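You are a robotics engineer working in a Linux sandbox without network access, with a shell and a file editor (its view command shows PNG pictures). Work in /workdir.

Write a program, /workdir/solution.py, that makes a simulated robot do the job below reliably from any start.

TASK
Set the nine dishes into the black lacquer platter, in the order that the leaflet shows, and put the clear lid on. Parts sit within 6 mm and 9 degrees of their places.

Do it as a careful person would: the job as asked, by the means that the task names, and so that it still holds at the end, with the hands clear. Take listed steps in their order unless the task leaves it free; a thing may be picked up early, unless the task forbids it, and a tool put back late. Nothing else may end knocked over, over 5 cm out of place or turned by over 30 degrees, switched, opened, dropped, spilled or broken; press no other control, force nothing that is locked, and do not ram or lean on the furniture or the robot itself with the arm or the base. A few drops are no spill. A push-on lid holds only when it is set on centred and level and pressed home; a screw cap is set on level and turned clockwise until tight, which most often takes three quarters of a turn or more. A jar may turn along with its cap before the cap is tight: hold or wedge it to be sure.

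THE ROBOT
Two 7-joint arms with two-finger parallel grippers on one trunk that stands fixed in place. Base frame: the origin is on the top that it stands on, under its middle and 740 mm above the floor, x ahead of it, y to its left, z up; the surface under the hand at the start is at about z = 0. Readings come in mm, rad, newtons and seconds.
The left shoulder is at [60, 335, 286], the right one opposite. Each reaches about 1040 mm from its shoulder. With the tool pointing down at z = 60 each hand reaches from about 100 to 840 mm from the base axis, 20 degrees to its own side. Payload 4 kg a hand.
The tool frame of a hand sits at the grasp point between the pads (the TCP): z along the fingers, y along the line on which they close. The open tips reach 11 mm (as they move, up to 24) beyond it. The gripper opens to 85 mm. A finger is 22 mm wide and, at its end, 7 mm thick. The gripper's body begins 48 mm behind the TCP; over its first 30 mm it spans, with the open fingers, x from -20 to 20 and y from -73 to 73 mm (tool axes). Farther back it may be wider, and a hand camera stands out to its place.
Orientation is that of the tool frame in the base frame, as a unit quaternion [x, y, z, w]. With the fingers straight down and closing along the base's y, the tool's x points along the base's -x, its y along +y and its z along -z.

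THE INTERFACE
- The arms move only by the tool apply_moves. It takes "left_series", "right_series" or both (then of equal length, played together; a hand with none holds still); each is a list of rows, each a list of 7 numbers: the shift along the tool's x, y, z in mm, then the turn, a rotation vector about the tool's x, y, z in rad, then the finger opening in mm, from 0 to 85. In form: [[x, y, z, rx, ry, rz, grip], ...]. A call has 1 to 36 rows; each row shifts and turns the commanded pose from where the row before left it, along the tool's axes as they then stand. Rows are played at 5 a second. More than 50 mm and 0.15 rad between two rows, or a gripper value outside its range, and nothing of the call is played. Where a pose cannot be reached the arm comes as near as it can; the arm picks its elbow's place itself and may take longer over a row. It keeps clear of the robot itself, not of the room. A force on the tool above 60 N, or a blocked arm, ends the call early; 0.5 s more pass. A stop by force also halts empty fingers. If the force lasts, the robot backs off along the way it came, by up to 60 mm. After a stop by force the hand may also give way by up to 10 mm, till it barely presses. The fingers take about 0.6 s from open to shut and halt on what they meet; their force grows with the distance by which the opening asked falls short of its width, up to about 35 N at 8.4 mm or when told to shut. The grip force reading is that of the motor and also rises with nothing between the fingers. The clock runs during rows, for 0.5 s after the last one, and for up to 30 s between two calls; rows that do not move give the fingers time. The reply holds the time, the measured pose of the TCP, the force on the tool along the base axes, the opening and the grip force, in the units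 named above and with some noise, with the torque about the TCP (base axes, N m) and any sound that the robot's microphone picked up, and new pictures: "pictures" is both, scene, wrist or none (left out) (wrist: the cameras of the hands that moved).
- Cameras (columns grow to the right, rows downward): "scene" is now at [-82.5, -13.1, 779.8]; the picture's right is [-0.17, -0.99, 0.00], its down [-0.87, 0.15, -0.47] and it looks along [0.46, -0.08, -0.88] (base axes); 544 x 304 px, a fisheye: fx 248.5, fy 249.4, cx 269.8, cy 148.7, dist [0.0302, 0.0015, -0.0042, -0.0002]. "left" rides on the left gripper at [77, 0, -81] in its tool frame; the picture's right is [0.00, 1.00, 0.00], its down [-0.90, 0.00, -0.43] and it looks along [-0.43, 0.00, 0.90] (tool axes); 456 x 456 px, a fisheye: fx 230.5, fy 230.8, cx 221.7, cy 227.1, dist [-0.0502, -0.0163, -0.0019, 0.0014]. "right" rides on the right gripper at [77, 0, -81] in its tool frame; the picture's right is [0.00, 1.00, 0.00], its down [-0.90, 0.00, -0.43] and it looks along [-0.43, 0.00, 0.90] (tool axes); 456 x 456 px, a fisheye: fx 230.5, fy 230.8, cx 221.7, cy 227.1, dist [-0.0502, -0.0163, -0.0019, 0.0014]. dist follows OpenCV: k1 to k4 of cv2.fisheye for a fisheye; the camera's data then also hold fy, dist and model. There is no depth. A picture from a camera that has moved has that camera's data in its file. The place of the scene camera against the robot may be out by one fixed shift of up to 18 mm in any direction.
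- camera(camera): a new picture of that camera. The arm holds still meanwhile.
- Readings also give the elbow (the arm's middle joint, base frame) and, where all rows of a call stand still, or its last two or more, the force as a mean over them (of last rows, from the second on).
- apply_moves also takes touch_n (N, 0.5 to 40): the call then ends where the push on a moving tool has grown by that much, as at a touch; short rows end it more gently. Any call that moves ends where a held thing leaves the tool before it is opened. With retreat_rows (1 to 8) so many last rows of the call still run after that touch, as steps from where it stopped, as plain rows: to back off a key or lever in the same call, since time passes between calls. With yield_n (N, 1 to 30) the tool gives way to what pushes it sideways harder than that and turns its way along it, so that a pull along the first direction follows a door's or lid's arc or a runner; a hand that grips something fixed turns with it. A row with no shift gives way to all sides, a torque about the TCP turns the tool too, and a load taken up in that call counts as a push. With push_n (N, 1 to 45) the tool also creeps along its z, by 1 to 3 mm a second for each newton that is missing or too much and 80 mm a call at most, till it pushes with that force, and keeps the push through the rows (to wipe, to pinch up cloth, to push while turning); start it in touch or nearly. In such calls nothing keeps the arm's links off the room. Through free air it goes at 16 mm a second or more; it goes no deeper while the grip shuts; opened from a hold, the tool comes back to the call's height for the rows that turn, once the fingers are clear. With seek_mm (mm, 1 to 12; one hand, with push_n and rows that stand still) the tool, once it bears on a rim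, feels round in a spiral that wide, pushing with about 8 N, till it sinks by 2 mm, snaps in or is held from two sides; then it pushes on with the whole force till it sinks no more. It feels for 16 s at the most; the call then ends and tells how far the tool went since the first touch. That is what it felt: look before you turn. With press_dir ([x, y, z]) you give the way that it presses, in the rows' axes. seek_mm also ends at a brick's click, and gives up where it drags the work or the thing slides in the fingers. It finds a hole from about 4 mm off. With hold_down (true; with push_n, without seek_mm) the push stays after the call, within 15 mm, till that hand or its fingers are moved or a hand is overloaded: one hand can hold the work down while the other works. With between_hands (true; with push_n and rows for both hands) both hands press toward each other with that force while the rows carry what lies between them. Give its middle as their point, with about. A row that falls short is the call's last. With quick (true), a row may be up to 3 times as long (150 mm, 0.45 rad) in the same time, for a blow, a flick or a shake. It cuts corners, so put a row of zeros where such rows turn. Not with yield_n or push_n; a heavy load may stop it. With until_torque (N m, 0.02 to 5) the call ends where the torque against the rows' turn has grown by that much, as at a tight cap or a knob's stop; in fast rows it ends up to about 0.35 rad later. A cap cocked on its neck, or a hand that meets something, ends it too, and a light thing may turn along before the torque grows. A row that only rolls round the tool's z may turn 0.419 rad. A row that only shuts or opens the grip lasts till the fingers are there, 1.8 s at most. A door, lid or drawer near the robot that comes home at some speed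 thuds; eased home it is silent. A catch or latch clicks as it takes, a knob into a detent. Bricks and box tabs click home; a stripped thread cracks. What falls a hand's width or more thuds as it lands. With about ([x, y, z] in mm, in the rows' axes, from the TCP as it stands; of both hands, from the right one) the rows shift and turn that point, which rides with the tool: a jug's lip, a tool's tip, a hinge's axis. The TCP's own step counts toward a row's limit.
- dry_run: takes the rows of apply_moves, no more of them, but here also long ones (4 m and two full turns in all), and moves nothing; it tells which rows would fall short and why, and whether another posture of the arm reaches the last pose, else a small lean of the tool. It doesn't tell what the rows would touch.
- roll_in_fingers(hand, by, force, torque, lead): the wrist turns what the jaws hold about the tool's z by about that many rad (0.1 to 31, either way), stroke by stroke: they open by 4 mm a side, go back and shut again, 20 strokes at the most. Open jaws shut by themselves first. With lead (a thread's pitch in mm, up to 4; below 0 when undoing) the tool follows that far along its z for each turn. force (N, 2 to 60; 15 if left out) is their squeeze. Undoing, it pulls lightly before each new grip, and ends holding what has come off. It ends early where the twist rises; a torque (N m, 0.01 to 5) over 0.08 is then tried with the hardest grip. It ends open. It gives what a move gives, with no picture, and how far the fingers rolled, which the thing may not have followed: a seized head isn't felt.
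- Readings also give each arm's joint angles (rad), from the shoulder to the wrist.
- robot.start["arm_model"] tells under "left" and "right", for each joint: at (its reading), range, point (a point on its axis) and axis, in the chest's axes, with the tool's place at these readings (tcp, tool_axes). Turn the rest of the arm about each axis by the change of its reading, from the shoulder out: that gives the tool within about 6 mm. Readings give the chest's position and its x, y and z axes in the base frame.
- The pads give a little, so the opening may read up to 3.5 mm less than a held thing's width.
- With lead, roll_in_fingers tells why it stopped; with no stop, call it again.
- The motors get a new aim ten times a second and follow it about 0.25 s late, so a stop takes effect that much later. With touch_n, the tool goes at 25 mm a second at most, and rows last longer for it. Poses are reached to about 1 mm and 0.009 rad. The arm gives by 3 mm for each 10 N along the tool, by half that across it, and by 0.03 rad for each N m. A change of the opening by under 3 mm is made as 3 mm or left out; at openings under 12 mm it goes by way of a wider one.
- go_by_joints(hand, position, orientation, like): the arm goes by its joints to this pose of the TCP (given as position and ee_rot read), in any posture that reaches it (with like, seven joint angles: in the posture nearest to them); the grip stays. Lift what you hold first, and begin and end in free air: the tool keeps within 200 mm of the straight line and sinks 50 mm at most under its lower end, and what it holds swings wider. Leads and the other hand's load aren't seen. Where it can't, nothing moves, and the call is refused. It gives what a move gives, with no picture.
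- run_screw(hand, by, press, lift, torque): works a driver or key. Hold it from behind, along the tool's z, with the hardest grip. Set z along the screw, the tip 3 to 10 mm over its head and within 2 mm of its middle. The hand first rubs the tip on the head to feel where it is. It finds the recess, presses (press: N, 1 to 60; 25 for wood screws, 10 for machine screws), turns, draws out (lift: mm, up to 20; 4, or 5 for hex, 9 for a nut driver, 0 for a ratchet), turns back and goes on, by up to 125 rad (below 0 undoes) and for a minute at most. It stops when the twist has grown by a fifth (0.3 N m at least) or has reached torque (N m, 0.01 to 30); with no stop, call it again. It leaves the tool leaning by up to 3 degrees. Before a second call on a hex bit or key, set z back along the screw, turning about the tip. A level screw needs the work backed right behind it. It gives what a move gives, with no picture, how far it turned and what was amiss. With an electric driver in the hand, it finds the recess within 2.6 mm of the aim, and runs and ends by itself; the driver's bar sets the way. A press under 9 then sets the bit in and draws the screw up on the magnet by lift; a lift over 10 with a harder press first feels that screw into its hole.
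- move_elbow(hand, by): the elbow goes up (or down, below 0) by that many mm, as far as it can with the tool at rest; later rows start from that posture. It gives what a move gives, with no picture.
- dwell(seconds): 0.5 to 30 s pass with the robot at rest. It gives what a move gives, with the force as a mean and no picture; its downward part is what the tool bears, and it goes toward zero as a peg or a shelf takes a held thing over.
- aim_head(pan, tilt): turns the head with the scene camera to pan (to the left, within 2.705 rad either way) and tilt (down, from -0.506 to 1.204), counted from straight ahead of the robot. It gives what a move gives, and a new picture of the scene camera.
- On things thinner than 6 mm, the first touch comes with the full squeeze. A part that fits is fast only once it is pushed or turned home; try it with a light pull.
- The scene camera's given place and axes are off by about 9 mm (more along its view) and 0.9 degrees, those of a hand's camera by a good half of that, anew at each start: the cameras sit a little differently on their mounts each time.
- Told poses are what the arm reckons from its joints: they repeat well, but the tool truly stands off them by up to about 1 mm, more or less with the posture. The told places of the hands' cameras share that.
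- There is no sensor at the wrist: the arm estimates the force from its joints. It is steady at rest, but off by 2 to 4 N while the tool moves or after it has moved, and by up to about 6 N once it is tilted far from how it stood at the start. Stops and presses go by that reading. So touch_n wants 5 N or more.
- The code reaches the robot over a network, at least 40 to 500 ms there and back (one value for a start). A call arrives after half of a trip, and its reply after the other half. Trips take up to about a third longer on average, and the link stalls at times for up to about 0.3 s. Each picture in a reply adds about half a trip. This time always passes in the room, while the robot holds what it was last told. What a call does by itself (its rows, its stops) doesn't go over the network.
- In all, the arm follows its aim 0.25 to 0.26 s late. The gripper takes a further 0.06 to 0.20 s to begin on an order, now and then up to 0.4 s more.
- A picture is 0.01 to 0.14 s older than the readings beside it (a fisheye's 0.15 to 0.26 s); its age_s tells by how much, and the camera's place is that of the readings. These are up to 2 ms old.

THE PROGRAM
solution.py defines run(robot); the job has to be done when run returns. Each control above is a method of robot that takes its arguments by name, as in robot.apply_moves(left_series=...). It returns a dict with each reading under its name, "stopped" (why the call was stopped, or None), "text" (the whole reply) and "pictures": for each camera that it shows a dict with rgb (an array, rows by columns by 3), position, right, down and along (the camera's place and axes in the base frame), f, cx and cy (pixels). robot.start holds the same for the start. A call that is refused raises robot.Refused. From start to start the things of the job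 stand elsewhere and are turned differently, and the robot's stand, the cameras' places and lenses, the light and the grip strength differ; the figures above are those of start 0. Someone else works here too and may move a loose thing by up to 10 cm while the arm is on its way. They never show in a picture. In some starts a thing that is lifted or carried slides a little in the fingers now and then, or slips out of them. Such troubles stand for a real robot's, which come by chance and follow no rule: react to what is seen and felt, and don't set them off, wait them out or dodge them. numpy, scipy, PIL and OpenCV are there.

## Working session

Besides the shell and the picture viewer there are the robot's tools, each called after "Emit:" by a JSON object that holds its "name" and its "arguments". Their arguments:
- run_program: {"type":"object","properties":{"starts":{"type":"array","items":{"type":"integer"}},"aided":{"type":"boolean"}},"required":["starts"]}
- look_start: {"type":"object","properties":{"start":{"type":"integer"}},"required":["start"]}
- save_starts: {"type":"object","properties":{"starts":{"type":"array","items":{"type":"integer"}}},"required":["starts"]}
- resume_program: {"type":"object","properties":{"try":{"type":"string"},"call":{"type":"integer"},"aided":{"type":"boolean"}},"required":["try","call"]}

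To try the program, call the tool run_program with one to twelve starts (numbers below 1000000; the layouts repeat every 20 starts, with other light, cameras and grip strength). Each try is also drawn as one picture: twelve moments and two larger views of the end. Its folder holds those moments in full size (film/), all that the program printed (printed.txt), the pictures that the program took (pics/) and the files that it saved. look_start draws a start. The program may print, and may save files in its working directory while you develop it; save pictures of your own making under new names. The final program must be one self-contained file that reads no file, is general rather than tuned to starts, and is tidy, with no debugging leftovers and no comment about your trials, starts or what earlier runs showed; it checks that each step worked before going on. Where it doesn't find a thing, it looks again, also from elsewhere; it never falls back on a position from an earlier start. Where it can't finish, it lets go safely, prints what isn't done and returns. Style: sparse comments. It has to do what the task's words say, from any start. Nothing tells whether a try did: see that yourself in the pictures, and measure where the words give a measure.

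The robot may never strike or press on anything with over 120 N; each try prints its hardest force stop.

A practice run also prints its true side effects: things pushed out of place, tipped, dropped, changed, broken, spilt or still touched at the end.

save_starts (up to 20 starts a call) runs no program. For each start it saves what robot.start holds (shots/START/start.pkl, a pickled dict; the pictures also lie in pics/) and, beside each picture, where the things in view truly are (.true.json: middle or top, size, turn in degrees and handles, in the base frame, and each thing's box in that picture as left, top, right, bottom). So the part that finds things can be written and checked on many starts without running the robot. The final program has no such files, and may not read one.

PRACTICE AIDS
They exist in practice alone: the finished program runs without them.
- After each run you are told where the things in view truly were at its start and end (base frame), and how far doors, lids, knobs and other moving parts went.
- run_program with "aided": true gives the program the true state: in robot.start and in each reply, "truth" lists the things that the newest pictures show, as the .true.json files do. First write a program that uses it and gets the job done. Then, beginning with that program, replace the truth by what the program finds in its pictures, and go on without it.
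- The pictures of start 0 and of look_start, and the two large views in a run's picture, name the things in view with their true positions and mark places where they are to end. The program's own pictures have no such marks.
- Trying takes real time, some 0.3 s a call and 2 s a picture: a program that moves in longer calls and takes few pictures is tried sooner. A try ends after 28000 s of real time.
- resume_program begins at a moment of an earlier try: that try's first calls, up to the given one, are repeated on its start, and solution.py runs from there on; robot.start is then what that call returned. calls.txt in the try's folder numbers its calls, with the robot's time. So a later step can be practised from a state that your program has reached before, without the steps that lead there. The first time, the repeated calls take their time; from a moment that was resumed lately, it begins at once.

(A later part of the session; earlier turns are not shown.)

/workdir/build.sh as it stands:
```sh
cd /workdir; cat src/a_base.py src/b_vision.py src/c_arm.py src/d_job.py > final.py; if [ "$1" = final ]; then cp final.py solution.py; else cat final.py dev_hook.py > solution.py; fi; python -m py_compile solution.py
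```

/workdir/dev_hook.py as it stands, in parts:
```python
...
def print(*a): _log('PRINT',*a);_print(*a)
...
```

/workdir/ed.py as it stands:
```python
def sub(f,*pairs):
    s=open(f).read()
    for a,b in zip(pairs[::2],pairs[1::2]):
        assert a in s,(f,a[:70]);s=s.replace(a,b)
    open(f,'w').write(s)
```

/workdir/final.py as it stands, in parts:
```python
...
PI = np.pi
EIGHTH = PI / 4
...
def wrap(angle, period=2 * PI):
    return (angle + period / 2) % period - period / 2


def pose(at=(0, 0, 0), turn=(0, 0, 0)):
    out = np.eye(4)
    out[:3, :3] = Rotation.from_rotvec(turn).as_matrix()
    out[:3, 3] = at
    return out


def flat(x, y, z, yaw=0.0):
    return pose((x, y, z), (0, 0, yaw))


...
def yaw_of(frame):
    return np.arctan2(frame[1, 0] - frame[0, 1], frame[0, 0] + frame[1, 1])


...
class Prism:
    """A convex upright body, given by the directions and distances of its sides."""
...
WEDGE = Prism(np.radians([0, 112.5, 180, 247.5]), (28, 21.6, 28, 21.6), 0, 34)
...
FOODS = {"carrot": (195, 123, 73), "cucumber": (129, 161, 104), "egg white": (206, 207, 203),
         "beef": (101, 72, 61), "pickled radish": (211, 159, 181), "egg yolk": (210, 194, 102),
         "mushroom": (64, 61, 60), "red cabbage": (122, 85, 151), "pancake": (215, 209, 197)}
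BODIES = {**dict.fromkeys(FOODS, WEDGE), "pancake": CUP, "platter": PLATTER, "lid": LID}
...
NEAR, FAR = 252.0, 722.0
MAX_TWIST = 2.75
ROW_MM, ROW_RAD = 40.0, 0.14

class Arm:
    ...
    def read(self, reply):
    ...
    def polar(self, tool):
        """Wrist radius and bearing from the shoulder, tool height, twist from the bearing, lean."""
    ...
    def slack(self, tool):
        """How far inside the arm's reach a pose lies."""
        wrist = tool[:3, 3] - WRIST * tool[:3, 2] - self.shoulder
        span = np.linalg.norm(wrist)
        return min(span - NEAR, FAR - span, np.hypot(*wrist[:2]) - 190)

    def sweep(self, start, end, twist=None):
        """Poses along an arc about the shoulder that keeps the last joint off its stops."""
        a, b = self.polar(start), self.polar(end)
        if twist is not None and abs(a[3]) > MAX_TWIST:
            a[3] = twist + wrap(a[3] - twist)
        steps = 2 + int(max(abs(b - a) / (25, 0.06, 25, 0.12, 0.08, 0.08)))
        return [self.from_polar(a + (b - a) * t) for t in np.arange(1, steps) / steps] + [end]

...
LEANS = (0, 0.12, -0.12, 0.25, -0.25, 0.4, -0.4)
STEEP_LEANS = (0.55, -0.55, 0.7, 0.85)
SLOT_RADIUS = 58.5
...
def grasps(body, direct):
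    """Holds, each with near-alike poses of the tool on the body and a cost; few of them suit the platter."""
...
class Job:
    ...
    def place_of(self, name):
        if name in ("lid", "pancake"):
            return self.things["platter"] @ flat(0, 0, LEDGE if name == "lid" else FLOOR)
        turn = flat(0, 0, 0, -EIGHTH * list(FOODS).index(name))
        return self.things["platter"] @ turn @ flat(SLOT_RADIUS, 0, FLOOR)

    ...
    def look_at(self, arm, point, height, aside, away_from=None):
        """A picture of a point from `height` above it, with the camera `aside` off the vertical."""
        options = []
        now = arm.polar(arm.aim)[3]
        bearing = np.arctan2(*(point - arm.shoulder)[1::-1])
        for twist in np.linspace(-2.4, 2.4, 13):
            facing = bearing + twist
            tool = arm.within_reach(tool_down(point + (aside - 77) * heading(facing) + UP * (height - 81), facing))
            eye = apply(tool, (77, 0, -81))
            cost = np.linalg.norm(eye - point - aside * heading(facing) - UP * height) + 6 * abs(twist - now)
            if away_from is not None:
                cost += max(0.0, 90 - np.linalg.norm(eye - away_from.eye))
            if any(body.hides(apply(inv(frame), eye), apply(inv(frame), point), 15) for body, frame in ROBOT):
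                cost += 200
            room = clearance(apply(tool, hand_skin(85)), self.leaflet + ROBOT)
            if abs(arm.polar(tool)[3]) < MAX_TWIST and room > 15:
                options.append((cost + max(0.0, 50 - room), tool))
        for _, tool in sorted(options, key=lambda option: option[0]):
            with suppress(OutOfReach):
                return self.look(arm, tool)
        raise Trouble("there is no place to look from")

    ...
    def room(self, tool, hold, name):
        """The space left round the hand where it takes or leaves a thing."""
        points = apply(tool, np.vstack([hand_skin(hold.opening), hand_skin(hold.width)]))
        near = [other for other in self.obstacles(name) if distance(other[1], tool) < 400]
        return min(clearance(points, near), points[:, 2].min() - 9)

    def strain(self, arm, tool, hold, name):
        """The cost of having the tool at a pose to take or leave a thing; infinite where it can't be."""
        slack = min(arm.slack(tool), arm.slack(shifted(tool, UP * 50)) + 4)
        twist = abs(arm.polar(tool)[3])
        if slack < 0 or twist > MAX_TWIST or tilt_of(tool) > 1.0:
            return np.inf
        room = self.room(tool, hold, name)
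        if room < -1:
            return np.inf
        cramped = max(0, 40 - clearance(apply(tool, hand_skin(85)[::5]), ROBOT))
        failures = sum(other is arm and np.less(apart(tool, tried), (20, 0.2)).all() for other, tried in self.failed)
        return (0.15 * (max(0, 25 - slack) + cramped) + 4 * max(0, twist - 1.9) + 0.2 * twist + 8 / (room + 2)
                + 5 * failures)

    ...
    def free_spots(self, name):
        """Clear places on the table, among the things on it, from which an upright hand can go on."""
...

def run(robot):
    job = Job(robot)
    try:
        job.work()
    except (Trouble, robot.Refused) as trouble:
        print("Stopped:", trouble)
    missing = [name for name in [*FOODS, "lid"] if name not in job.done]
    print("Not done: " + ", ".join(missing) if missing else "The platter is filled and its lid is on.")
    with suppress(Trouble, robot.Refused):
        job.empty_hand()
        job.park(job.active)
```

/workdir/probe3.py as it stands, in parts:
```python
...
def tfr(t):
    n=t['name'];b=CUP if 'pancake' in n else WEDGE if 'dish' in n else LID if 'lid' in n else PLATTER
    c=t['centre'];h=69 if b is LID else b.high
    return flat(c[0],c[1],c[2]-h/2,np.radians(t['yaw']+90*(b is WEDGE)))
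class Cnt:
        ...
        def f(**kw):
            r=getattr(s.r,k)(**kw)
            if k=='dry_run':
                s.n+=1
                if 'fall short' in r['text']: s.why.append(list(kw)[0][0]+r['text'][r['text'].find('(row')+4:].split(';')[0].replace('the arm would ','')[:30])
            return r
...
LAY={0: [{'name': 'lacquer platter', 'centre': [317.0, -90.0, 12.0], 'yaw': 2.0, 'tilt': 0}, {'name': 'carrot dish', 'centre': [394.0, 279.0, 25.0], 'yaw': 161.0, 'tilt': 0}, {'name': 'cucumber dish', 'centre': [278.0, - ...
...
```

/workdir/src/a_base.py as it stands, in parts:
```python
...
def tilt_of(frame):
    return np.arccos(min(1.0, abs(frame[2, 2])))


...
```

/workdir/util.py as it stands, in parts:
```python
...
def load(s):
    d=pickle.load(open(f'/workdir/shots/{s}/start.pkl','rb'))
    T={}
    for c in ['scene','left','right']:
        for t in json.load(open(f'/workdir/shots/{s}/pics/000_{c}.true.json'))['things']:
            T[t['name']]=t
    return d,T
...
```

Emit:
{"name": "run_program", "arguments": {"starts": [0,4], "aided": true}}

```text
start 0: the program ran to its end; ended at 266 s after 440 calls; force stops 0; side effects: none; picture: runs/011_start0/film.png
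truly, at the start (base frame, mm): lacquer platter middle [317.0, -90.0, 12.0], turned 2.0 degrees; carrot dish middle [394.0, 279.0, 25.0], turned 161.0 degrees; cucumber dish middle [278.0, -472.0, 25.0], turned -174.0 degrees; egg white dish middle [56.0, 219.0, 17.0], turned -86.0 degrees; beef dish middle [505.0, 243.0, 25.0], turned 60.0 degrees; pickled radish dish middle [238.0, -276.0, 25.0], turned -89.0 degrees; egg yolk dish middle [146.0, 156.0, 17.0], turned 18.0 degrees; mushroom dish middle [324.0, 401.0, 23.0], turned -174.0 degrees; red cabbage dish middle [451.0, 376.0, 25.0], turned 176.0 degrees; pancake dish middle [239.0, -369.0, 32.0], turned -89.0 degrees; platter lid middle [462.0, -432.0, 41.0], turned -172.0 degrees; first platter board middle [360.0, 255.0, 4.0], turned -90.0 degrees; platter leaflet middle [635.0, -40.0, 133.0], turned -90.0 degrees; second platter board middle [347.0, -368.0, 4.0], turned -89.0 degrees
truly, at the end (base frame, mm): lacquer platter middle [317.0, -90.0, 12.0], turned 2.0 degrees; carrot dish middle [394.0, 279.0, 25.0], turned 161.0 degrees; cucumber dish middle [278.0, -472.0, 25.0], turned -174.0 degrees; egg white dish middle [56.0, 219.0, 17.0], turned -86.0 degrees; beef dish middle [505.0, 243.0, 25.0], turned 60.0 degrees; pickled radish dish middle [238.0, -276.0, 25.0], turned -89.0 degrees; egg yolk dish middle [146.0, 156.0, 17.0], turned 18.0 degrees; mushroom dish middle [324.0, 401.0, 23.0], turned -174.0 degrees; red cabbage dish middle [451.0, 376.0, 25.0], turned 176.0 degrees; pancake dish middle [239.0, -369.0, 32.0], turned -89.0 degrees; platter lid middle [462.0, -432.0, 41.0], turned -172.0 degrees; second platter board middle [347.0, -368.0, 4.0], turned -89.0 degrees
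0 car:r5 cuc:r3 eggw:r*21/0.55 eggw:r2 bee:r4/0.12 pic:l8 eggy:r4 mus:l5 red:l*12 red:l3 pan:l4/0.12 lid:r3
1 car:r2 cuc:l4 eggw:l11/0.40 bee:l2 pic:l5 eggy:r6 mus:l4 red:l5 pan:l2 lid:l1
2 car:l2 cuc:l10/0.40 eggw:r4 bee:r4 pic:l4 eggy:l4 mus:l2 red:l2 pan:l4 lid:r3
3 car:r2 cuc:l6/0.12 eggw:l7/0.12 bee:l2 pic:l4 eggy:r*19Cd10 eggy:r2 mus:l4 red:l3 pan:l2 lid:l2/0.12
4 car:l2 cuc:r15/0.40 eggw:r8/0.12 bee:r3 pic:l5 eggy:r4 mus:l6 red:l4 pan:l2 lid:r3
5 car:r2 cuc:r*13 cuc:r2 eggw:r3 bee:r2 pic:l7 eggy:l9 mus:l2 red:l4 pan:r7 lid:r1
6 car:r2 cuc:r2 eggw:r2 bee:l4 pic:r10/0.25 eggy:r6 mus:l4 red:l2 pan:r17/0.40 lid:r1
7 car:r2 cuc:l10/0.25 eggw:r16/0.25d4 bee:r2 pic:l4 eggy:r4 mus:l4 red:l3 pan:l2 lid:r3
8 car:r2 cuc:l12/0.40 eggw:l12/0.40 bee:l2 pic:l2 eggy:r*27/0.55d55 eggy:r3 mus:l7 red:l3 pan:l2 lid:l2/0.12
9 car:l3 cuc:l8/0.12 eggw:l5 bee:l2 pic:l2 eggy:r7 mus:l7 red:l3 pan:l2 lid:r3
10 car:r2 cuc:r4 eggw:r6 bee:r3 pic:l5 eggy:r*39C/0.85 eggy:r2 mus:l5 red:l2 pan:l4/0.12 lid:r3
11 car:r2 cuc:r2 eggw:r6 bee:l4 pic:l*14 pic:l9/0.25 eggy:r*23Cd14 eggy:r2 mus:l5 red:r10/0.12 pan:r7/0.12 lid:r1
12 car:r2 cuc:r8/0.25 eggw:r5 bee:r2 pic:l6 eggy:r7 mus:l7 red:l3 pan:l3 lid:r3
13 car:l6 cuc:l4/0.12 eggw:r4 bee:r3 pic:l4 eggy:l3 mus:l4 red:l4 pan:l2 lid:l1
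14 car:l2 cuc:l4 eggw:l8/0.25 bee:l3 pic:r4 eggy:l7 mus:l2 red:l4 pan:l2 lid:l1
15 car:l2 cuc:l13/0.40 eggw:l7/0.12 bee:l2 pic:l3 eggy:r4 mus:l4 red:l3 pan:l2 lid:r3
16 car:r3 cuc:r*16/0.12 cuc:r2 eggw:l10/0.25 bee:l2 pic:l9/0.12 eggy:r5 mus:l4 red:l2 pan:l4/0.12 lid:r3
17 car:l4 cuc:l6/0.12 eggw:l*21/0.25 eggw:l4 bee:l8/0.25 pic:r7 eggy:l*19/0.12 eggy:r4 mus:l8/0.12 red:l2 pan:r7 lid:r1
18 car:r2 cuc:l5 eggw:r8 bee:l4 pic:l4 eggy:l9/0.25 mus:l2 red:r5 pan:l8/0.12 lid:r3
19 car:l4 cuc:l5 eggw:l5 bee:l2 pic:l2 eggy:l5 mus:l5 red:l4 pan:r5 lid:r1

start 4: the program ran to its end; ended at 90 s after 115 calls; force stops 0; side effects: none; picture: runs/011_start4/film.png
truly, at the start (base frame, mm): lacquer platter middle [274.0, 45.0, 12.0], turned 174.0 degrees; carrot dish middle [331.0, 226.0, 25.0], turned -93.0 degrees; cucumber dish middle [195.0, -390.0, 23.0], turned -169.0 degrees; egg white dish middle [213.0, 374.0, 25.0], turned 144.0 degrees; beef dish middle [457.0, 235.0, 25.0], turned -18.0 degrees; pickled radish dish middle [261.0, -172.0, 25.0], turned 165.0 degrees; egg yolk dish middle [221.0, 241.0, 25.0], turned -15.0 degrees; mushroom dish middle [461.0, 445.0, 25.0], turned -143.0 degrees; red cabbage dish middle [352.0, 362.0, 25.0], turned 130.0 degrees; pancake dish middle [239.0, -248.0, 32.0], turned -98.0 degrees; platter lid middle [436.0, -360.0, 41.0], turned -129.0 degrees; second platter board middle [346.0, -264.0, 4.0], turned -98.0 degrees; platter leaflet middle [635.0, 88.0, 133.0], turned -90.0 degrees; first platter board middle [352.0, 338.0, 4.0], turned -89.0 degrees
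truly, at the end (base frame, mm): lacquer platter middle [274.0, 45.0, 12.0], turned 174.0 degrees; carrot dish middle [331.0, 226.0, 25.0], turned -93.0 degrees; cucumber dish middle [195.0, -390.0, 23.0], turned -169.0 degrees; egg white dish middle [213.0, 374.0, 25.0], turned 144.0 degrees; beef dish middle [457.0, 235.0, 25.0], turned -18.0 degrees; pickled radish dish middle [261.0, -172.0, 25.0], turned 165.0 degrees; egg yolk dish middle [221.0, 241.0, 25.0], turned -15.0 degrees; mushroom dish middle [461.0, 445.0, 25.0], turned -143.0 degrees; red cabbage dish middle [352.0, 362.0, 25.0], turned 130.0 degrees; pancake dish middle [239.0, -248.0, 32.0], turned -98.0 degrees; platter lid middle [436.0, -360.0, 41.0], turned -129.0 degrees; first platter board middle [352.0, 338.0, 4.0], turned -89.0 degrees
29. -448.] r 122 yaw -104 right False w70 cost 29.3 lean 0.40 [270.9, -1.8, 0.0] dry 1 0.4 []
[108. -13.] r 320 yaw 51 right True w56 cost 10.8 lean 0.25 [289.6, 1.2, 1.3] dry 1 0.1 []
[94. 37.] r 295 yaw -165 right True w56 cost 18.7 lean 0.40 [492.7, 1.6, 0.3] dry 1 0.1 []
[ 21. 229.] r 109 yaw -114 right False w70 cost 23.5 lean 0.00 [539.1, 1.7, 2.6] dry 2 0.5 ['r 29: meet the other arm']
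[ 151. -266.] r 111 yaw -117 left True w56 cost 16.5 lean 0.25 [655.9, -1.3, -2.3] dry 2 0.1 []
[142. 391.] r 103 yaw -53 left False w56 cost 22.5 lean 0.55 [272.4, 0.6, 0.0] dry 1 0.3 []
[ 66. 207.] r 123 yaw 10 right True w56 cost 13.2 lean 0.40 [413.9, 1.5, 0.2] dry 2 0.0 []
[125. 225.] r 124 yaw -87 right True w56 cost 7.9 lean 0.00 [560.6, 1.5, -1.4] dry 1 0.1 []
[ 148. -268.] r 108 yaw 10 left True w56 cost 18.3 lean 0.40 [478.7, -1.4, 0.0] dry 2 0.0 []
[ 71. 224.] r 106 yaw 57 right True w56 cost 13.7 lean 0.25 [519.0, 1.4, 1.1] dry 4 0.1 ['r 27: meet the other arm', 'r 26: meet the other arm']
[ 153. -408.] r 121 yaw -55 left True w56 cost 16.8 lean 0.40 [694.4, -1.3, -1.2] dry 2 0.0 []
[  80. -229.] r 103 yaw -149 left True w56 cost 14.2 lean 0.12 [525.5, -1.6, -2.6] dry 1 0.1 []
[ 38. 434.] r 106 yaw 4 left False w56 cost 22.6 lean 0.55 [274.7, 1.7, -0.1] dry 1 0.3 []
[ 89. 432.] r 106 yaw 42 left False w70 cost 31.0 lean 0.55 [287.1, 0.9, -0.2] dry 1 0.3 []
[174. 312.] r 115 yaw -179 right False w56 cost 31.3 lean 0.70 [449.5, 1.3, 0.3] dry 2 0.6 []
[ 90. 426.] r 101 yaw 128 left False w56 cost 28.7 lean 0.55 [258.8, 0.9, -0.2] dry 2 0.3 []
[  91. -427.] r 102 yaw -174 right False w56 cost 24.9 lean 0.55 [269.7, -1.4, -0.1] dry 2 0.4 []
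[ 124. -411.] r 103 yaw -155 right False w56 cost 22.6 lean 0.55 [271.0, -1.0, -0.1] dry 1 0.4 []
[ 84. 212.] r 120 yaw 3 right True w56 cost 12.2 lean 0.40 [417.5, 1.5, 0.1] dry 1 0.0 []
[96. 50.] r 282 yaw -35 right True w56 cost 8.1 lean 0.00 [385.3, 1.5, -0.5] dry 1 0.1 []
[  39. -428.] r 100 yaw -61 right False w70 cost 32.1 lean 0.55 [274.8, -1.3, 0.2] dry 1 0.4 []
[121. 241.] r 107 yaw -19 right True w56 cost 10.7 lean 0.25 [497.0, 1.5, -0.3] dry 3 0.1 ['r 27: meet the other arm', 'r 26: meet the other arm']
[ 63. 221.] r 109 yaw -95 right False w70 cost 28.2 lean 0.40 [403.0, 1.6, -0.1] dry 1 0.6 []
[  33. -234.] r 100 yaw 132 left False w70 cost 25.9 lean 0.00 [547.9, -1.7, -2.3] dry 3 0.7 ["l 25: meet the robot's body"]
[  45. -427.] r 98 yaw 169 right False w56 cost 25.3 lean 0.55 [267.5, -1.7, -0.0] dry 2 0.4 []
```

```bash
cd /workdir && cat > t10.py <<'E'
import pickle,sys
exec(open('final.py').read())
exec(open('probe3.py').read().split('def run(robot)')[0])
class FR:
    start=pickle.load(open('shots/0/start.pkl','rb'))
job=Job(FR);s=int(sys.argv[1]);name=sys.argv[2]
for t in LAY[s]:
    n={'lacquer platter':'platter','platter lid':'lid'}.get(t['name'],t['name'].replace(' dish',''))
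    if n in BODIES: job.things[n]=tfr(t)
    if 'leaflet' in n:
        ramp = Prism(np.radians([0, 148, 270]), (200, 0, 0), -220,220)
        job.leaflet=[(ramp,pose((t['centre'][0]-108,t['centre'][1],0),(PI/2,0,0)))]
p=job.things['platter'];job.things['platter']=flat(*p[:3,3],wrap(yaw_of(p),EIGHTH))
job.on_table+=[job.leaflet[0][1][:2,3]+(-40,y) for y in(-200,200)]
for n in FOODS:
    if n==name: break
    job.things[n]=job.place_of(n)
print({n:f[:2,3].round().tolist() for n,f in job.things.items()},yaw_of(job.things[name]))
for arm in job.arms:
    for hold,poses,cost in grasps(WEDGE,False):
        tool=job.things[name]@poses[0]
        if arm.slack(tool)>-10: print(arm.side,hold.width,arm.polar(tool).round(2).tolist(),'slack',round(arm.slack(tool)),'room',round(job.room(tool,hold,name),1),round(cost+job.strain(arm,tool,hold,name),1))
print([(s[:2,3],round(c,1)) for s,c in job.free_spots(name)[:10]])
E
python t10.py 10 'egg yolk' | grep -v "room -"
```

```text
{'platter': [365.0, -38.0], 'carrot': [423.0, -28.0], 'cucumber': [413.0, -72.0], 'egg white': [375.0, -96.0], 'beef': [331.0, -86.0], 'pickled radish': [307.0, -48.0], 'egg yolk': [67.0, 223.0], 'mushroom': [504.0, 325.0], 'red cabbage': [361.0, 372.0], 'pancake': [261.0, -351.0], 'lid': [468.0, -418.0]} 1.8151424220741028
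left 70 [249.33, -1.41, 31.7, 0.08, 0.0, 0.55] slack -2 room 3.1 inf
left 70 [322.24, -1.39, 29.74, -3.08, 0.0, -0.85] slack 74 room 1.8 inf
right 70 [503.87, 1.53, 32.89, -2.86, 0.0, 0.25] slack 216 room 4.6 inf
right 70 [460.46, 1.5, 32.4, -2.83, 0.0, 0.4] slack 210 room 4.2 inf
right 70 [420.1, 1.47, 31.7, -2.8, 0.0, 0.55] slack 168 room 3.1 inf
right 70 [352.12, 1.4, 29.74, 0.41, 0.0, -0.85] slack 104 room 1.8 24.6
[(array([140., 180.]), np.float64(9.7)), (array([140., 120.]), np.float64(9.7)), (array([180., 220.]), np.float64(9.8)), (array([200., 160.]), np.float64(9.8)), (array([200., 100.]), np.float64(9.8)), (array([240., 200.]), np.float64(9.9)), (array([160.,  40.]), np.float64(9.9)), (array([280., 160.]), np.float64(10.0)), (array([300., 220.]), np.float64(10.2)), (array([220., 260.]), np.float64(10.2))]
```

```bash
cd /workdir && python - <<'E'
from ed import sub
sub('src/d_job.py',
'if slack < 0 or twist > MAX_TWIST or tilt_of(tool) > 1.0:','if slack < 0 or tilt_of(tool) > 1.0:',
'if abs(arm.polar(tool)[3]) < MAX_TWIST and room > 15:','if abs(arm.polar(tool)[3]) < 2.7 and room > 15:',
'STEEP_LEANS = (0.55, -0.55, 0.7, 0.85)','STEEP_LEANS = (0.52, -0.52, 0.62, -0.62, 0.74, 0.85)',
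'4 * max(0, twist - 1.9)','5 * max(0, twist - 2.0)')
sub('src/c_arm.py','MAX_TWIST = 2.75\n','','abs(a[3]) > MAX_TWIST','abs(a[3]) > 2.4')
E
sh build.sh; python t10.py 10 'egg yolk' | grep -v "room -" | grep -v inf
```

```text
{'platter': [365.0, -38.0], 'carrot': [423.0, -28.0], 'cucumber': [413.0, -72.0], 'egg white': [375.0, -96.0], 'beef': [331.0, -86.0], 'pickled radish': [307.0, -48.0], 'egg yolk': [67.0, 223.0], 'mushroom': [504.0, 325.0], 'red cabbage': [361.0, 372.0], 'pancake': [261.0, -351.0], 'lid': [468.0, -418.0]} 1.8151424220741028
left 70 [267.93, -1.4, 31.31, 0.07, -0.0, 0.62] slack 16 room 2.7 24.1
left 70 [297.68, -1.39, 30.54, -3.08, -0.0, -0.74] slack 47 room 2.2 29.6
left 70 [322.24, -1.39, 29.74, -3.08, 0.0, -0.85] slack 74 room 1.8 30.5
right 70 [503.87, 1.53, 32.89, -2.86, 0.0, 0.25] slack 216 room 4.6 24.3
right 70 [460.46, 1.5, 32.4, -2.83, 0.0, 0.4] slack 210 room 4.2 24.2
right 70 [427.88, 1.48, 31.86, -2.81, 0.0, 0.52] slack 176 room 3.3 25.8
right 70 [402.58, 1.46, 31.31, -2.78, -0.0, 0.62] slack 151 room 2.7 27.2
right 70 [374.8, 1.43, 30.54, 0.39, -0.0, -0.74] slack 124 room 2.2 23.7
right 70 [352.12, 1.4, 29.74, 0.41, 0.0, -0.85] slack 104 room 1.8 24.6
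[(array([140., 180.]), np.float64(9.7)), (array([140., 120.]), np.float64(9.7)), (array([180., 220.]), np.float64(9.8)), (array([200., 160.]), np.float64(9.8)), (array([200., 100.]), np.float64(9.8)), (array([240., 200.]), np.float64(9.9)), (array([160.,  40.]), np.float64(9.9)), (array([280., 160.]), np.float64(10.0)), (array([300., 220.]), np.float64(10.2)), (array([220., 260.]), np.float64(10.2))]
```

Emit:
{"name": "run_program", "arguments": {"starts": [0,3,8,10,11,17], "aided": true}}

```text
start 0: the program ran to its end; ended at 830 s after 441 calls; force stops 0; side effects: none; picture: runs/012_start0/film.png
truly, at the start (base frame, mm): lacquer platter middle [317.0, -90.0, 12.0], turned 2.0 degrees; carrot dish middle [394.0, 279.0, 25.0], turned 161.0 degrees; cucumber dish middle [278.0, -472.0, 25.0], turned -174.0 degrees; egg white dish middle [56.0, 219.0, 17.0], turned -86.0 degrees; beef dish middle [505.0, 243.0, 25.0], turned 60.0 degrees; pickled radish dish middle [238.0, -276.0, 25.0], turned -89.0 degrees; egg yolk dish middle [146.0, 156.0, 17.0], turned 18.0 degrees; mushroom dish middle [324.0, 401.0, 23.0], turned -174.0 degrees; red cabbage dish middle [451.0, 376.0, 25.0], turned 176.0 degrees; pancake dish middle [239.0, -369.0, 32.0], turned -89.0 degrees; platter lid middle [462.0, -432.0, 41.0], turned -172.0 degrees; first platter board middle [360.0, 255.0, 4.0], turned -90.0 degrees; platter leaflet middle [635.0, -40.0, 133.0], turned -90.0 degrees; second platter board middle [347.0, -368.0, 4.0], turned -89.0 degrees
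truly, at the end (base frame, mm): lacquer platter middle [319.0, -90.0, 12.0], turned 2.0 degrees; carrot dish middle [377.0, -89.0, 25.0], turned -88.0 degrees; cucumber dish middle [362.0, -129.0, 25.0], turned -133.0 degrees; egg white dish middle [322.0, -149.0, 25.0], turned -177.0 degrees; beef dish middle [279.0, -134.0, 25.0], turned 137.0 degrees; pickled radish dish middle [260.0, -93.0, 25.0], turned 93.0 degrees; egg yolk dish middle [275.0, -52.0, 25.0], turned 48.0 degrees; mushroom dish middle [315.0, -32.0, 25.0], turned 4.0 degrees; red cabbage dish middle [359.0, -48.0, 25.0], turned -43.0 degrees; pancake dish middle [318.0, -92.0, 32.0], turned -133.0 degrees; platter lid middle [318.0, -90.0, 52.0], turned -133.0 degrees; second platter board middle [347.0, -368.0, 4.0], turned -89.0 degrees
Trying again: the left hand did not get through (stopped in row 6 (left hand): the held thing left the tool; the commanded pose is now the measured one)
Trying again: the left hand did not get through (stopped in row 4 (left hand): the held thing left the tool; the commanded pose is now the measured one)
Trying again: two views of the mushroom disagree
The platter is filled and its lid is on.
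clock 830.3 pics 77

start 3: the program ran to its end; ended at 760 s after 422 calls; force stops 0; side effects: none; picture: runs/012_start3/film.png
truly, at the start (base frame, mm): lacquer platter middle [307.0, 49.0, 12.0], turned 79.0 degrees; carrot dish middle [352.0, 253.0, 25.0], turned -146.0 degrees; cucumber dish middle [233.0, -351.0, 25.0], turned -93.0 degrees; egg white dish middle [229.0, 502.0, 23.0], turned -74.0 degrees; beef dish middle [444.0, 294.0, 25.0], turned -89.0 degrees; pickled radish dish middle [256.0, -139.0, 25.0], turned -16.0 degrees; egg yolk dish middle [180.0, 330.0, 21.0], turned -81.0 degrees; mushroom dish middle [458.0, 390.0, 25.0], turned -69.0 degrees; red cabbage dish middle [368.0, 443.0, 25.0], turned -69.0 degrees; pancake dish middle [238.0, -258.0, 32.0], turned -93.0 degrees; platter lid middle [410.0, -275.0, 43.0], turned 178.0 degrees; first platter board middle [348.0, 352.0, 4.0], turned -89.0 degrees; platter leaflet middle [618.0, 59.0, 133.0], turned -88.0 degrees; second platter board middle [345.0, -263.0, 4.0], turned -93.0 degrees
truly, at the end (base frame, mm): lacquer platter middle [307.0, 48.0, 12.0], turned 79.0 degrees; carrot dish middle [365.0, 36.0, 25.0], turned -101.0 degrees; cucumber dish middle [340.0, 0.0, 25.0], turned -146.0 degrees; egg white dish middle [297.0, -10.0, 25.0], turned 170.0 degrees; beef dish middle [259.0, 14.0, 25.0], turned 125.0 degrees; pickled radish dish middle [250.0, 58.0, 25.0], turned 80.0 degrees; egg yolk dish middle [275.0, 98.0, 25.0], turned 34.0 degrees; mushroom dish middle [319.0, 106.0, 25.0], turned -11.0 degrees; red cabbage dish middle [356.0, 80.0, 25.0], turned -57.0 degrees; pancake dish middle [308.0, 47.0, 32.0], turned -59.0 degrees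; platter lid middle [307.0, 48.0, 52.0], turned 169.0 degrees; first platter board middle [348.0, 352.0, 4.0], turned -89.0 degrees
Trying again: the carrot slipped out
Trying again: the right hand has no way there
Trying again: the left hand did not get through (stopped in row 8 (left hand): the held thing left the tool; the commanded pose is now the measured one)
Trying again: the left hand did not get through (stopped in row 1 (left hand): the held thing left the tool; the commanded pose is now the measured one)
The platter is filled and its lid is on.
clock 759.9 pics 78

start 8: the program ran to its end; ended at 742 s after 453 calls; force stops 0; side effects: none; picture: runs/012_start8/film.png
truly, at the start (base frame, mm): lacquer platter middle [293.0, 26.0, 12.0], turned -15.0 degrees; carrot dish middle [343.0, 266.0, 25.0], turned -174.0 degrees; cucumber dish middle [236.0, -438.0, 17.0], turned -114.0 degrees; egg white dish middle [188.0, 419.0, 17.0], turned 10.0 degrees; beef dish middle [510.0, 277.0, 23.0], turned 103.0 degrees; pickled radish dish middle [148.0, -178.0, 17.0], turned 1.0 degrees; egg yolk dish middle [124.0, 224.0, 17.0], turned 29.0 degrees; mushroom dish middle [472.0, 383.0, 25.0], turned 172.0 degrees; red cabbage dish middle [356.0, 360.0, 25.0], turned -91.0 degrees; pancake dish middle [255.0, -289.0, 32.0], turned 76.0 degrees; platter lid middle [418.0, -282.0, 43.0], turned -91.0 degrees; first platter board middle [355.0, 300.0, 4.0], turned -91.0 degrees; platter leaflet middle [635.0, 10.0, 133.0], turned -90.0 degrees; second platter board middle [375.0, -281.0, 4.0], turned -91.0 degrees
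truly, at the end (base frame, mm): lacquer platter middle [294.0, 26.0, 12.0], turned -15.0 degrees; carrot dish middle [351.0, 10.0, 25.0], turned -105.0 degrees; cucumber dish middle [324.0, -25.0, 25.0], turned -150.0 degrees; egg white dish middle [280.0, -32.0, 25.0], turned 165.0 degrees; beef dish middle [244.0, -5.0, 25.0], turned 121.0 degrees; pickled radish dish middle [237.0, 39.0, 25.0], turned 76.0 degrees; egg yolk dish middle [263.0, 75.0, 25.0], turned 31.0 degrees; mushroom dish middle [307.0, 82.0, 25.0], turned -14.0 degrees; red cabbage dish middle [345.0, 53.0, 25.0], turned -61.0 degrees; pancake dish middle [294.0, 24.0, 32.0], turned 30.0 degrees; platter lid middle [295.0, 26.0, 52.0], turned -15.0 degrees
The platter is filled and its lid is on.
clock 741.8 pics 73

start 10: the program ran to its end; ended at 657 s after 379 calls; force stops 0; side effects: none; picture: runs/012_start10/film.png
truly, at the start (base frame, mm): lacquer platter middle [365.0, -38.0, 12.0], turned 100.0 degrees; carrot dish middle [371.0, 152.0, 25.0], turned -127.0 degrees; cucumber dish middle [228.0, -585.0, 17.0], turned -104.0 degrees; egg white dish middle [159.0, 143.0, 17.0], turned 90.0 degrees; beef dish middle [472.0, 230.0, 25.0], turned -172.0 degrees; pickled radish dish middle [243.0, -266.0, 25.0], turned 30.0 degrees; egg yolk dish middle [67.0, 223.0, 17.0], turned 14.0 degrees; mushroom dish middle [504.0, 325.0, 25.0], turned -114.0 degrees; red cabbage dish middle [361.0, 372.0, 25.0], turned 76.0 degrees; pancake dish middle [261.0, -351.0, 32.0], turned -92.0 degrees; platter lid middle [468.0, -418.0, 42.0], turned 85.0 degrees; platter leaflet middle [635.0, -40.0, 133.0], turned -90.0 degrees; second platter board middle [369.0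, -354.0, 4.0], turned -92.0 degrees; first platter board middle [374.0, 260.0, 4.0], turned -91.0 degrees
truly, at the end (base frame, mm): lacquer platter middle [365.0, -39.0, 12.0], turned 100.0 degrees; carrot dish middle [424.0, -30.0, 25.0], turned -80.0 degrees; cucumber dish middle [414.0, -72.0, 25.0], turned -125.0 degrees; egg white dish middle [377.0, -97.0, 25.0], turned -169.0 degrees; beef dish middle [333.0, -88.0, 25.0], turned 145.0 degrees; pickled radish dish middle [308.0, -51.0, 25.0], turned 100.0 degrees; egg yolk dish middle [316.0, -7.0, 25.0], turned 55.0 degrees; mushroom dish middle [356.0, 18.0, 25.0], turned 10.0 degrees; red cabbage dish middle [400.0, 8.0, 25.0], turned -35.0 degrees; pancake dish middle [365.0, -40.0, 32.0], turned -126.0 degrees; platter lid middle [365.0, -39.0, 52.0], turned 145.0 degrees; second platter board middle [369.0, -354.0, 4.0], turned -92.0 degrees
The platter is filled and its lid is on.
clock 656.8 pics 73

start 11: the program ran to its end; ended at 1410 s after 564 calls; force stops 0; side effects: none; picture: runs/012_start11/film.png
truly, at the start (base frame, mm): lacquer platter middle [308.0, -159.0, 12.0], turned -177.0 degrees; carrot dish middle [364.0, 52.0, 25.0], turned 167.0 degrees; cucumber dish middle [273.0, -552.0, 25.0], turned 87.0 degrees; egg white dish middle [120.0, 73.0, 17.0], turned 11.0 degrees; beef dish middle [470.0, 90.0, 25.0], turned -134.0 degrees; pickled radish dish middle [215.0, -324.0, 25.0], turned -61.0 degrees; egg yolk dish middle [114.0, 222.0, 17.0], turned -158.0 degrees; mushroom dish middle [484.0, 277.0, 25.0], turned 113.0 degrees; red cabbage dish middle [388.0, 307.0, 22.0], turned 161.0 degrees; pancake dish middle [255.0, -435.0, 32.0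], turned 35.0 degrees; platter lid middle [416.0, -474.0, 43.0], turned -173.0 degrees; first platter board middle [360.0, 155.0, 4.0], turned -90.0 degrees; second platter board middle [346.0, -449.0, 4.0], turned -85.0 degrees; platter leaflet middle [635.0, -140.0, 133.0], turned -90.0 degrees
truly, at the end (base frame, mm): lacquer platter middle [310.0, -160.0, 12.0], turned -177.0 degrees; carrot dish middle [368.0, -157.0, 25.0], turned -87.0 degrees; cucumber dish middle [354.0, -199.0, 25.0], turned -132.0 degrees; egg white dish middle [314.0, -218.0, 25.0], turned -177.0 degrees; beef dish middle [271.0, -204.0, 25.0], turned 138.0 degrees; pickled radish dish middle [215.0, -324.0, 25.0], turned -61.0 degrees; egg yolk dish middle [114.0, 222.0, 17.0], turned -158.0 degrees; mushroom dish middle [484.0, 277.0, 25.0], turned 113.0 degrees; red cabbage dish middle [388.0, 307.0, 22.0], turned 161.0 degrees; pancake dish middle [255.0, -435.0, 32.0], turned 35.0 degrees; platter lid middle [416.0, -474.0, 43.0], turned -173.0 degrees; second platter board middle [346.0, -449.0, 4.0], turned -85.0 degrees
Trying again: the beef is not where it was
Trying again: the beef is not where it was
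Trying again: the beef is not where it was
Trying again: the beef is not where it was
Trying again: the beef is not where it was
Trying again: the beef is not where it was
Trying again: the beef is not where it was
Trying again: the beef is not where it was
Trying again: the beef is not where it was
Trying again: the beef is not where it was
Trying again: the beef is not where it was
Stopped: the beef could not be set in its place
Not done: beef, pickled radish, egg yolk, mushroom, red cabbage, pancake, lid
clock 1410.0 pics 131

start 17: the program ran to its end; ended at 1100 s after 529 calls; force stops 0; side effects: none; picture: runs/012_start17/film.png
truly, at the start (base frame, mm): lacquer platter middle [287.0, 260.0, 12.0], turned 39.0 degrees; carrot dish middle [360.0, 495.0, 25.0], turned -90.0 degrees; cucumber dish middle [150.0, -186.0, 17.0], turned 70.0 degrees; egg white dish middle [85.0, 542.0, 17.0], turned 20.0 degrees; beef dish middle [469.0, 474.0, 25.0], turned -132.0 degrees; pickled radish dish middle [257.0, 41.0, 25.0], turned -90.0 degrees; egg yolk dish middle [258.0, 459.0, 25.0], turned -109.0 degrees; mushroom dish middle [513.0, 606.0, 23.0], turned 106.0 degrees; red cabbage dish middle [327.0, 668.0, 25.0], turned 21.0 degrees; pancake dish middle [116.0, 53.0, 24.0], turned -9.0 degrees; platter lid middle [407.0, -52.0, 43.0], turned -90.0 degrees; second platter board middle [364.0, -52.0, 4.0], turned -90.0 degrees; first platter board middle [360.0, 555.0, 4.0], turned -90.0 degrees; platter leaflet middle [628.0, 254.0, 133.0], turned -89.0 degrees
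truly, at the end (base frame, mm): lacquer platter middle [288.0, 261.0, 12.0], turned 39.0 degrees; carrot dish middle [347.0, 254.0, 25.0], turned -96.0 degrees; cucumber dish middle [326.0, 216.0, 25.0], turned -141.0 degrees; egg white dish middle [284.0, 202.0, 25.0], turned 175.0 degrees; beef dish middle [244.0, 223.0, 25.0], turned 129.0 degrees; pickled radish dish middle [231.0, 267.0, 25.0], turned 84.0 degrees; egg yolk dish middle [252.0, 307.0, 25.0], turned 39.0 degrees; mushroom dish middle [295.0, 319.0, 25.0], turned -6.0 degrees; red cabbage dish middle [334.0, 298.0, 25.0], turned -51.0 degrees; pancake dish middle [289.0, 263.0, 32.0], turned 40.0 degrees; platter lid middle [288.0, 262.0, 52.0], turned -51.0 degrees; first platter board middle [360.0, 555.0, 4.0], turned -90.0 degrees
Trying again: the left hand did not get through (stopped in row 8 (left hand): the held thing left the tool; the commanded pose is now the measured one)
The platter is filled and its lid is on.
clock 1100.3 pics 106
```

```bash
cd /workdir/runs; for s in 0 3 17; do echo == $s; grep -v -E "^ *[0-9.]+ +(dry|fit)" 012_start$s/debug.txt | grep -B3 -A6 -E "PRINT Trying" | grep -v " pic " | cut -c1-190; done | head -130
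```

```text
== 0
 421.1    # 210 left 8 {'touch_n': 9} [239.4, -277.3, 47.6] F [0.5, 0.1, 1.5] w 67.0 0.1  
 423.6 pick pickled radish w 55.9 [ 237.9 -275.2    7.9] yaw 0.6 tilt 0.0 ERR [ -1.1   0.8 -14.1] -0.4 tilt 0 (0.4s)
 425.1    # 214 left 32 {} [244.0, -255.5, 107.4] F [-0.2, 0.3, -0.4] w 45.9 0.0 stopped in row 6 (left hand): the held thing left the tool 
 425.1 PRINT Trying again: the left hand did not get through (stopped in row 6 (left hand): the held thing left the tool; the commanded pose is now the measured one)
 425.1   let go at [ 24.2 160.1  57.9] yaw -160.0 tilt 0.2
 451.6 locate pickled radish [ 237.2 -264.6    8.3] yaw 9.9 tilt 0.0 ERR [-0.8  0.4  0.3] -0.1 tilt 0 (2.4s)
 458.9 choose pickled radish left direct=True w56 cost 9.3 lean 0.00 take [624.35, -1.28, 49.25, 3.03, 0.0, -0.0] leave [467.75, -1.13, 49.5, -0.4, 0.0, 0.0] (0.3s)
 473.5    # 233 left 8 {'touch_n': 9} [238.0, -268.9, 49.6] F [0.5, 0.0, -0.3] w 65.9 0.1  
 475.8 pick pickled radish w 55.9 [ 237.1 -266.3    8.2] yaw 10.0 tilt 0.0 ERR [ -0.9  -0.3 -13.8] 0.0 tilt 0 (0.5s)
 477.2    # 237 left 35 {} [240.2, -258.3, 119.2] F [-0.8, -0.5, 0.0] w 45.9 0.1 stopped in row 4 (left hand): the held thing left the tool 
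 477.2 PRINT Trying again: the left hand did not get through (stopped in row 4 (left hand): the held thing left the tool; the commanded pose is now the measured one)
 477.2   let go at [ 27.2 162.7  69.7] yaw 176.6 tilt 0.2
 501.7 locate pickled radish [ 237.2 -265.7    8. ] yaw 8.6 tilt 0.0 ERR [-0.8  0.3  0. ] 0.6 tilt 0 (2.4s)
 509.2 choose pickled radish left direct=True w56 cost 12.3 lean 0.25 take [546.23, -1.26, 48.59, -0.16, 0.0, -0.25] leave [542.38, -1.19, 49.06, 2.8, -0.0, -0.25] (0.3s)
--
 599.0 confirm egg yolk True off [ 0.7 -0.5 -0.4] yaw -0.2 tilt 0.4 ERR [-1.1  0.8  0.1] 0.5 tilt 0 (0.1s)
 617.9 PRINT Trying again: two views of the mushroom disagree
 625.4 locate mushroom [346.9 461.3   0.5] yaw -85.9 tilt 0.0 ERR [-0.1 -0.7  0.5] 0.1 tilt 0 (2.1s)
 625.4 choose mushroom left direct=True w56 cost 3.1 lean 0.00 take [312.82, 0.43, 41.51, -0.35, 0.0, -0.0] leave [445.0, -0.95, 49.5, -2.14, -0.0, 0.0] (0.1s)
 632.0    # 325 left 8 {'touch_n': 9} [345.0, 461.3, 41.4] F [1.2, -0.7, 0.6] w 67.0 0.0  
== 3
 187.8    # 87 left 8 {'touch_n': 9} [368.0, 40.0, 69.1] F [-1.7, 0.4, 1.5] w 56.0 28.4  
 189.1    # 88 left 3 {'touch_n': 9} [363.1, 41.5, 69.3] F [-1.7, 0.0, 0.2] w 56.0 28.3  
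 190.9    # 89 left 8 {'touch_n': 9} [363.6, 42.3, 64.2] F [-1.9, 0.5, 2.2] w 46.5 0.0 stopped in row 4 (left hand): the held thing left the tool 
 190.9 PRINT Trying again: the carrot slipped out
 190.9   let go at [-1.   0.3 13.7] yaw -0.1 tilt 0.3
 202.2 locate carrot [363.1  38.2   9.4] yaw -10.4 tilt 0.0 ERR [-0.9  1.2  1.4] 0.6 tilt 0 (1.8s)
--
 421.5 locate egg yolk [183.  330.8   5.5] yaw 9.0 tilt 11.1 ERR [-0.3  0.6  1.1] -0.0 tilt 9 (1.5s)
 429.8 choose egg yolk right direct=False w70 cost 18.9 lean 0.12 take [678.8, 1.39, 43.2, -1.24, -0.02, -0.07] leave [665.45, 1.32, 33.14, 0.85, -0.0, 0.12] (1.7s)
 429.8 PRINT Trying again: the right hand has no way there
 447.1 locate egg yolk [182.5 329.7   5.2] yaw 9.2 tilt 10.3 ERR [-0.6  0.2  0.9] 0.2 tilt 9 (2.1s)
 447.1 choose egg yolk left direct=False w70 cost 23.5 lean 0.62 take [281.03, 0.14, 41.46, -0.0, -0.06, 0.45] leave [307.97, 0.41, 31.31, 0.76, 0.0, 0.62] (1.6s)
 455.9    # 245 left 8 {'touch_n': 9} [208.3, 335.9, 41.5] F [-1.0, 0.1, 3.2] w 84.0 0.0  
 458.5 pick egg yolk w 70.5 [182.  330.4   5.9] yaw 9.2 tilt 9.2 ERR [  2.2  -0.6 -12.3] 0.2 tilt 9 (0.3s)
 460.7    # 249 left 12 {} [243.0, 295.9, 91.4] F [-2.0, 1.4, 1.5] w 60.0 0.1 stopped in row 8 (left hand): the held thing left the tool 
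 460.7 PRINT Trying again: the left hand did not get through (stopped in row 8 (left hand): the held thing left the tool; the commanded pose is now the measured one)
 460.7   let go at [171.2 -57.5  50.3] yaw -71.9 tilt 2.4
 475.1 locate egg yolk [212.5 301.5   9.4] yaw 47.1 tilt 0.0 ERR [-0.5  0.5  1.4] 0.1 tilt 0 (1.7s)
 482.3 choose egg yolk right direct=True w56 cost 4.4 lean 0.00 take [650.63, 1.33, 50.4, -2.08, 0.0, -0.0] leave [481.84, 1.11, 49.5, -0.51, -0.0, 0.0] (0.3s)
--
 593.0    # 324 left 8 {'touch_n': 9} [367.2, 444.2, 50.2] F [-1.9, 1.4, 2.2] w 66.8 0.1  
 595.6 pick red cabbage w 56.0 [366.6 444.2   8.7] yaw 21.0 tilt 0.0 ERR [-1.4  1.2 -2.3] 1.0 tilt 4 (0.3s)
 596.5    # 328 left 23 {} [367.4, 444.2, 72.7] F [-1.7, 0.0, -1.6] w 46.0 0.1 stopped in row 1 (left hand): the held thing left the tool 
 596.5 PRINT Trying again: the left hand did not get through (stopped in row 1 (left hand): the held thing left the tool; the commanded pose is now the measured one)
 596.5   let go at [214.8 291.1  23.2] yaw -13.7 tilt 0.3
 606.9 locate red cabbage [368.9 440.3   8.7] yaw 21.1 tilt 0.0 ERR [-1.1  0.3  0.7] 0.1 tilt 0 (1.9s)
 606.9 choose red cabbage left direct=True w56 cost 6.6 lean 0.25 take [334.54, 0.58, 49.22, -1.78, -0.0, -0.25] leave [309.82, -0.63, 49.06, -0.34, -0.0, -0.25] (0.2s)
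== 17
 641.3    # 279 left 8 {'touch_n': 9} [468.2, 475.5, 49.0] F [1.0, -1.2, 1.8] w 64.8 0.0  
 644.3 pick beef w 56.1 [467.7 474.6   8.6] yaw -42.9 tilt 0.0 ERR [ -0.3   0.6 -13.4] 0.1 tilt 0 (0.3s)
 646.7    # 283 left 23 {} [417.7, 344.6, 95.6] F [-0.2, -1.3, 0.7] w 45.9 0.1 stopped in row 8 (left hand): the held thing left the tool 
 646.7 PRINT Trying again: the left hand did not get through (stopped in row 8 (left hand): the held thing left the tool; the commanded pose is now the measured one)
 646.7   let go at [-210.9   17.4   46.5] yaw 67.1 tilt 0.3
 657.9 locate beef [398.5 353.5   0.7] yaw -61.0 tilt 0.0 ERR [-1.5  0.5  0.7] 0.0 tilt 0 (1.9s)
 657.9 choose beef left direct=True w56 cost 7.9 lean 0.25 take [411.09, 0.14, 41.31, 0.36, 0.0, 0.25] leave [286.28, -0.63, 49.06, -0.26, -0.0, 0.25] (0.2s)
```

```bash
cd /workdir/runs && grep -v -E "^ *[0-9.]+ +(dry)" 012_start11/debug.txt | grep -B22 -A12 -m1 -E "PRINT Trying" | cut -c1-190
```

```text
 386.0      fit upright 0.99 [-0.1 -0.   0.1] 0.0
 386.0      fit free 0.99 [-0.3  0.   0.1] 0.6
 386.0      fit free 0.99 [-0.3  0.  -0. ] 0.6
 386.0      fit settled 0.98 [-0. -0. -0.] 0.0
 389.1    # 203 left 8 {'touch_n': 9} [467.4, 89.4, 48.5] F [-0.7, -0.6, 0.2] w 64.8 0.0  
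 392.2 pick beef w 56.0 [468.5  90.3   8.7] yaw -43.6 tilt 0.0 ERR [ -0.5  -0.7 -12.3] 0.4 tilt 0 (0.3s)
 396.7    pic 38 # 208 left hover beef [1.351, 0.82, 0.278, 1.339, -0.239, 1.012, -0.298]
 396.7      fit hand 0.96 [-1.   0.9 -0.5] 1.0
 396.7      fit hand 0.97 [-1.3  1.2  4.2] 1.4
 396.7   hold change [ 0.6 -1.1 -0.8] [-1.   1.1 -0.6]  ERR [-2.2  1.5 -0.1] -0.5 tilt 0
 396.7      fit level 1.0 [ 0.1 -0.3  0. ] 0.0
 396.7 hover platter [ 308.7 -158.9    0. ] yaw 2.8 tilt 0.0 ERR [-1.3  1.1  0. ] -0.2 tilt 0 (0.1s)
 400.8    # 211 left 8 {'touch_n': 9} [265.7, -202.5, 67.9] F [-1.9, 0.8, -0.2] w 56.0 38.6  
 402.1    # 212 left 3 {'touch_n': 9} [270.0, -199.8, 68.8] F [-1.8, 0.4, -0.1] w 56.0 38.4  
 404.5    # 213 left 8 {'touch_n': 9} [270.0, -200.2, 53.4] F [-1.1, -0.3, -0.7] w 56.0 38.7  
 405.9    # 214 left 3 {'touch_n': 9} [268.9, -201.1, 53.1] F [-0.7, 0.6, -1.0] w 56.0 38.5  
 408.1    # 215 left 8 {'touch_n': 6} [268.8, -201.4, 50.4] F [-0.2, 1.0, 0.4] w 56.0 38.0 stopped in row 7 (left hand): TOUCH 
 408.1   let go at [0.5 0.  0.1] yaw -0.1 tilt 0.1
 413.8    pic 39 # 220 left confirm beef [1.377, 0.66, 0.255, 1.45, -0.185, 1.052, -0.284]
 413.8      fit level 0.98 [-0.3  0.1 -0. ] 0.0
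 413.8 confirm beef False off [0.3 0.1 0.1] yaw -0.2 tilt 0.1 ERR [-1.9  1.4  0.6] -0.3 tilt 0 (0.1s)
 416.6    pic 40 # 223 left locate beef [1.388, 0.642, 0.255, 1.487, -0.182, 1.033, -0.291]
 416.6 PRINT Trying again: the beef is not where it was
 425.4    pic 41 # 226 left take_overview  [0.674, 0.063, -0.126, 2.028, 0.01, 1.049, 2.194]
 430.5    pic 42 # 229 left take_overview  [0.251, 0.054, 0.225, 2.037, -0.016, 1.045, 2.232]
 441.2    pic 43 # 233 left take_overview  [0.23, 0.059, 0.52, 2.035, -0.03, 1.056, -2.149]
 446.6    pic 44 # 236 left take_overview  [-0.22, 0.065, 0.899, 2.046, -0.056, 1.051, -2.107]
 462.4    pic 45 # 242 right take_overview  [1.511, 0.056, 0.759, 2.053, -0.04, 1.049, 2.264]
 467.5    pic 46 # 245 right take_overview  [1.136, 0.105, 1.215, 2.053, -0.117, 1.059, 2.388]
 478.3    pic 47 # 249 right take_overview  [0.752, 1.014, 2.135, 2.054, -0.815, 1.728, -0.923]
 483.6    pic 48 # 252 right take_overview  [0.023, 0.89, 2.039, 2.049, -0.768, 1.597, -1.04]
 483.6 take_overview [ 309.9 -158.5    0. ] yaw 3.1 tilt 0.0[array([ 529. , -138.5])] (2.1s)
 483.6 read_overview 
          platter [ 309.9 -158.5    0. ] yaw 3.1 tilt 0.0 ERR [-0.1  1.5  0. ] 0.1 tilt 0
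          carrot [ 368.5 -156.3    8.7] yaw 2.7 tilt 0.5 ERR [0.5 0.6 0.7] -0.3 tilt 0
```

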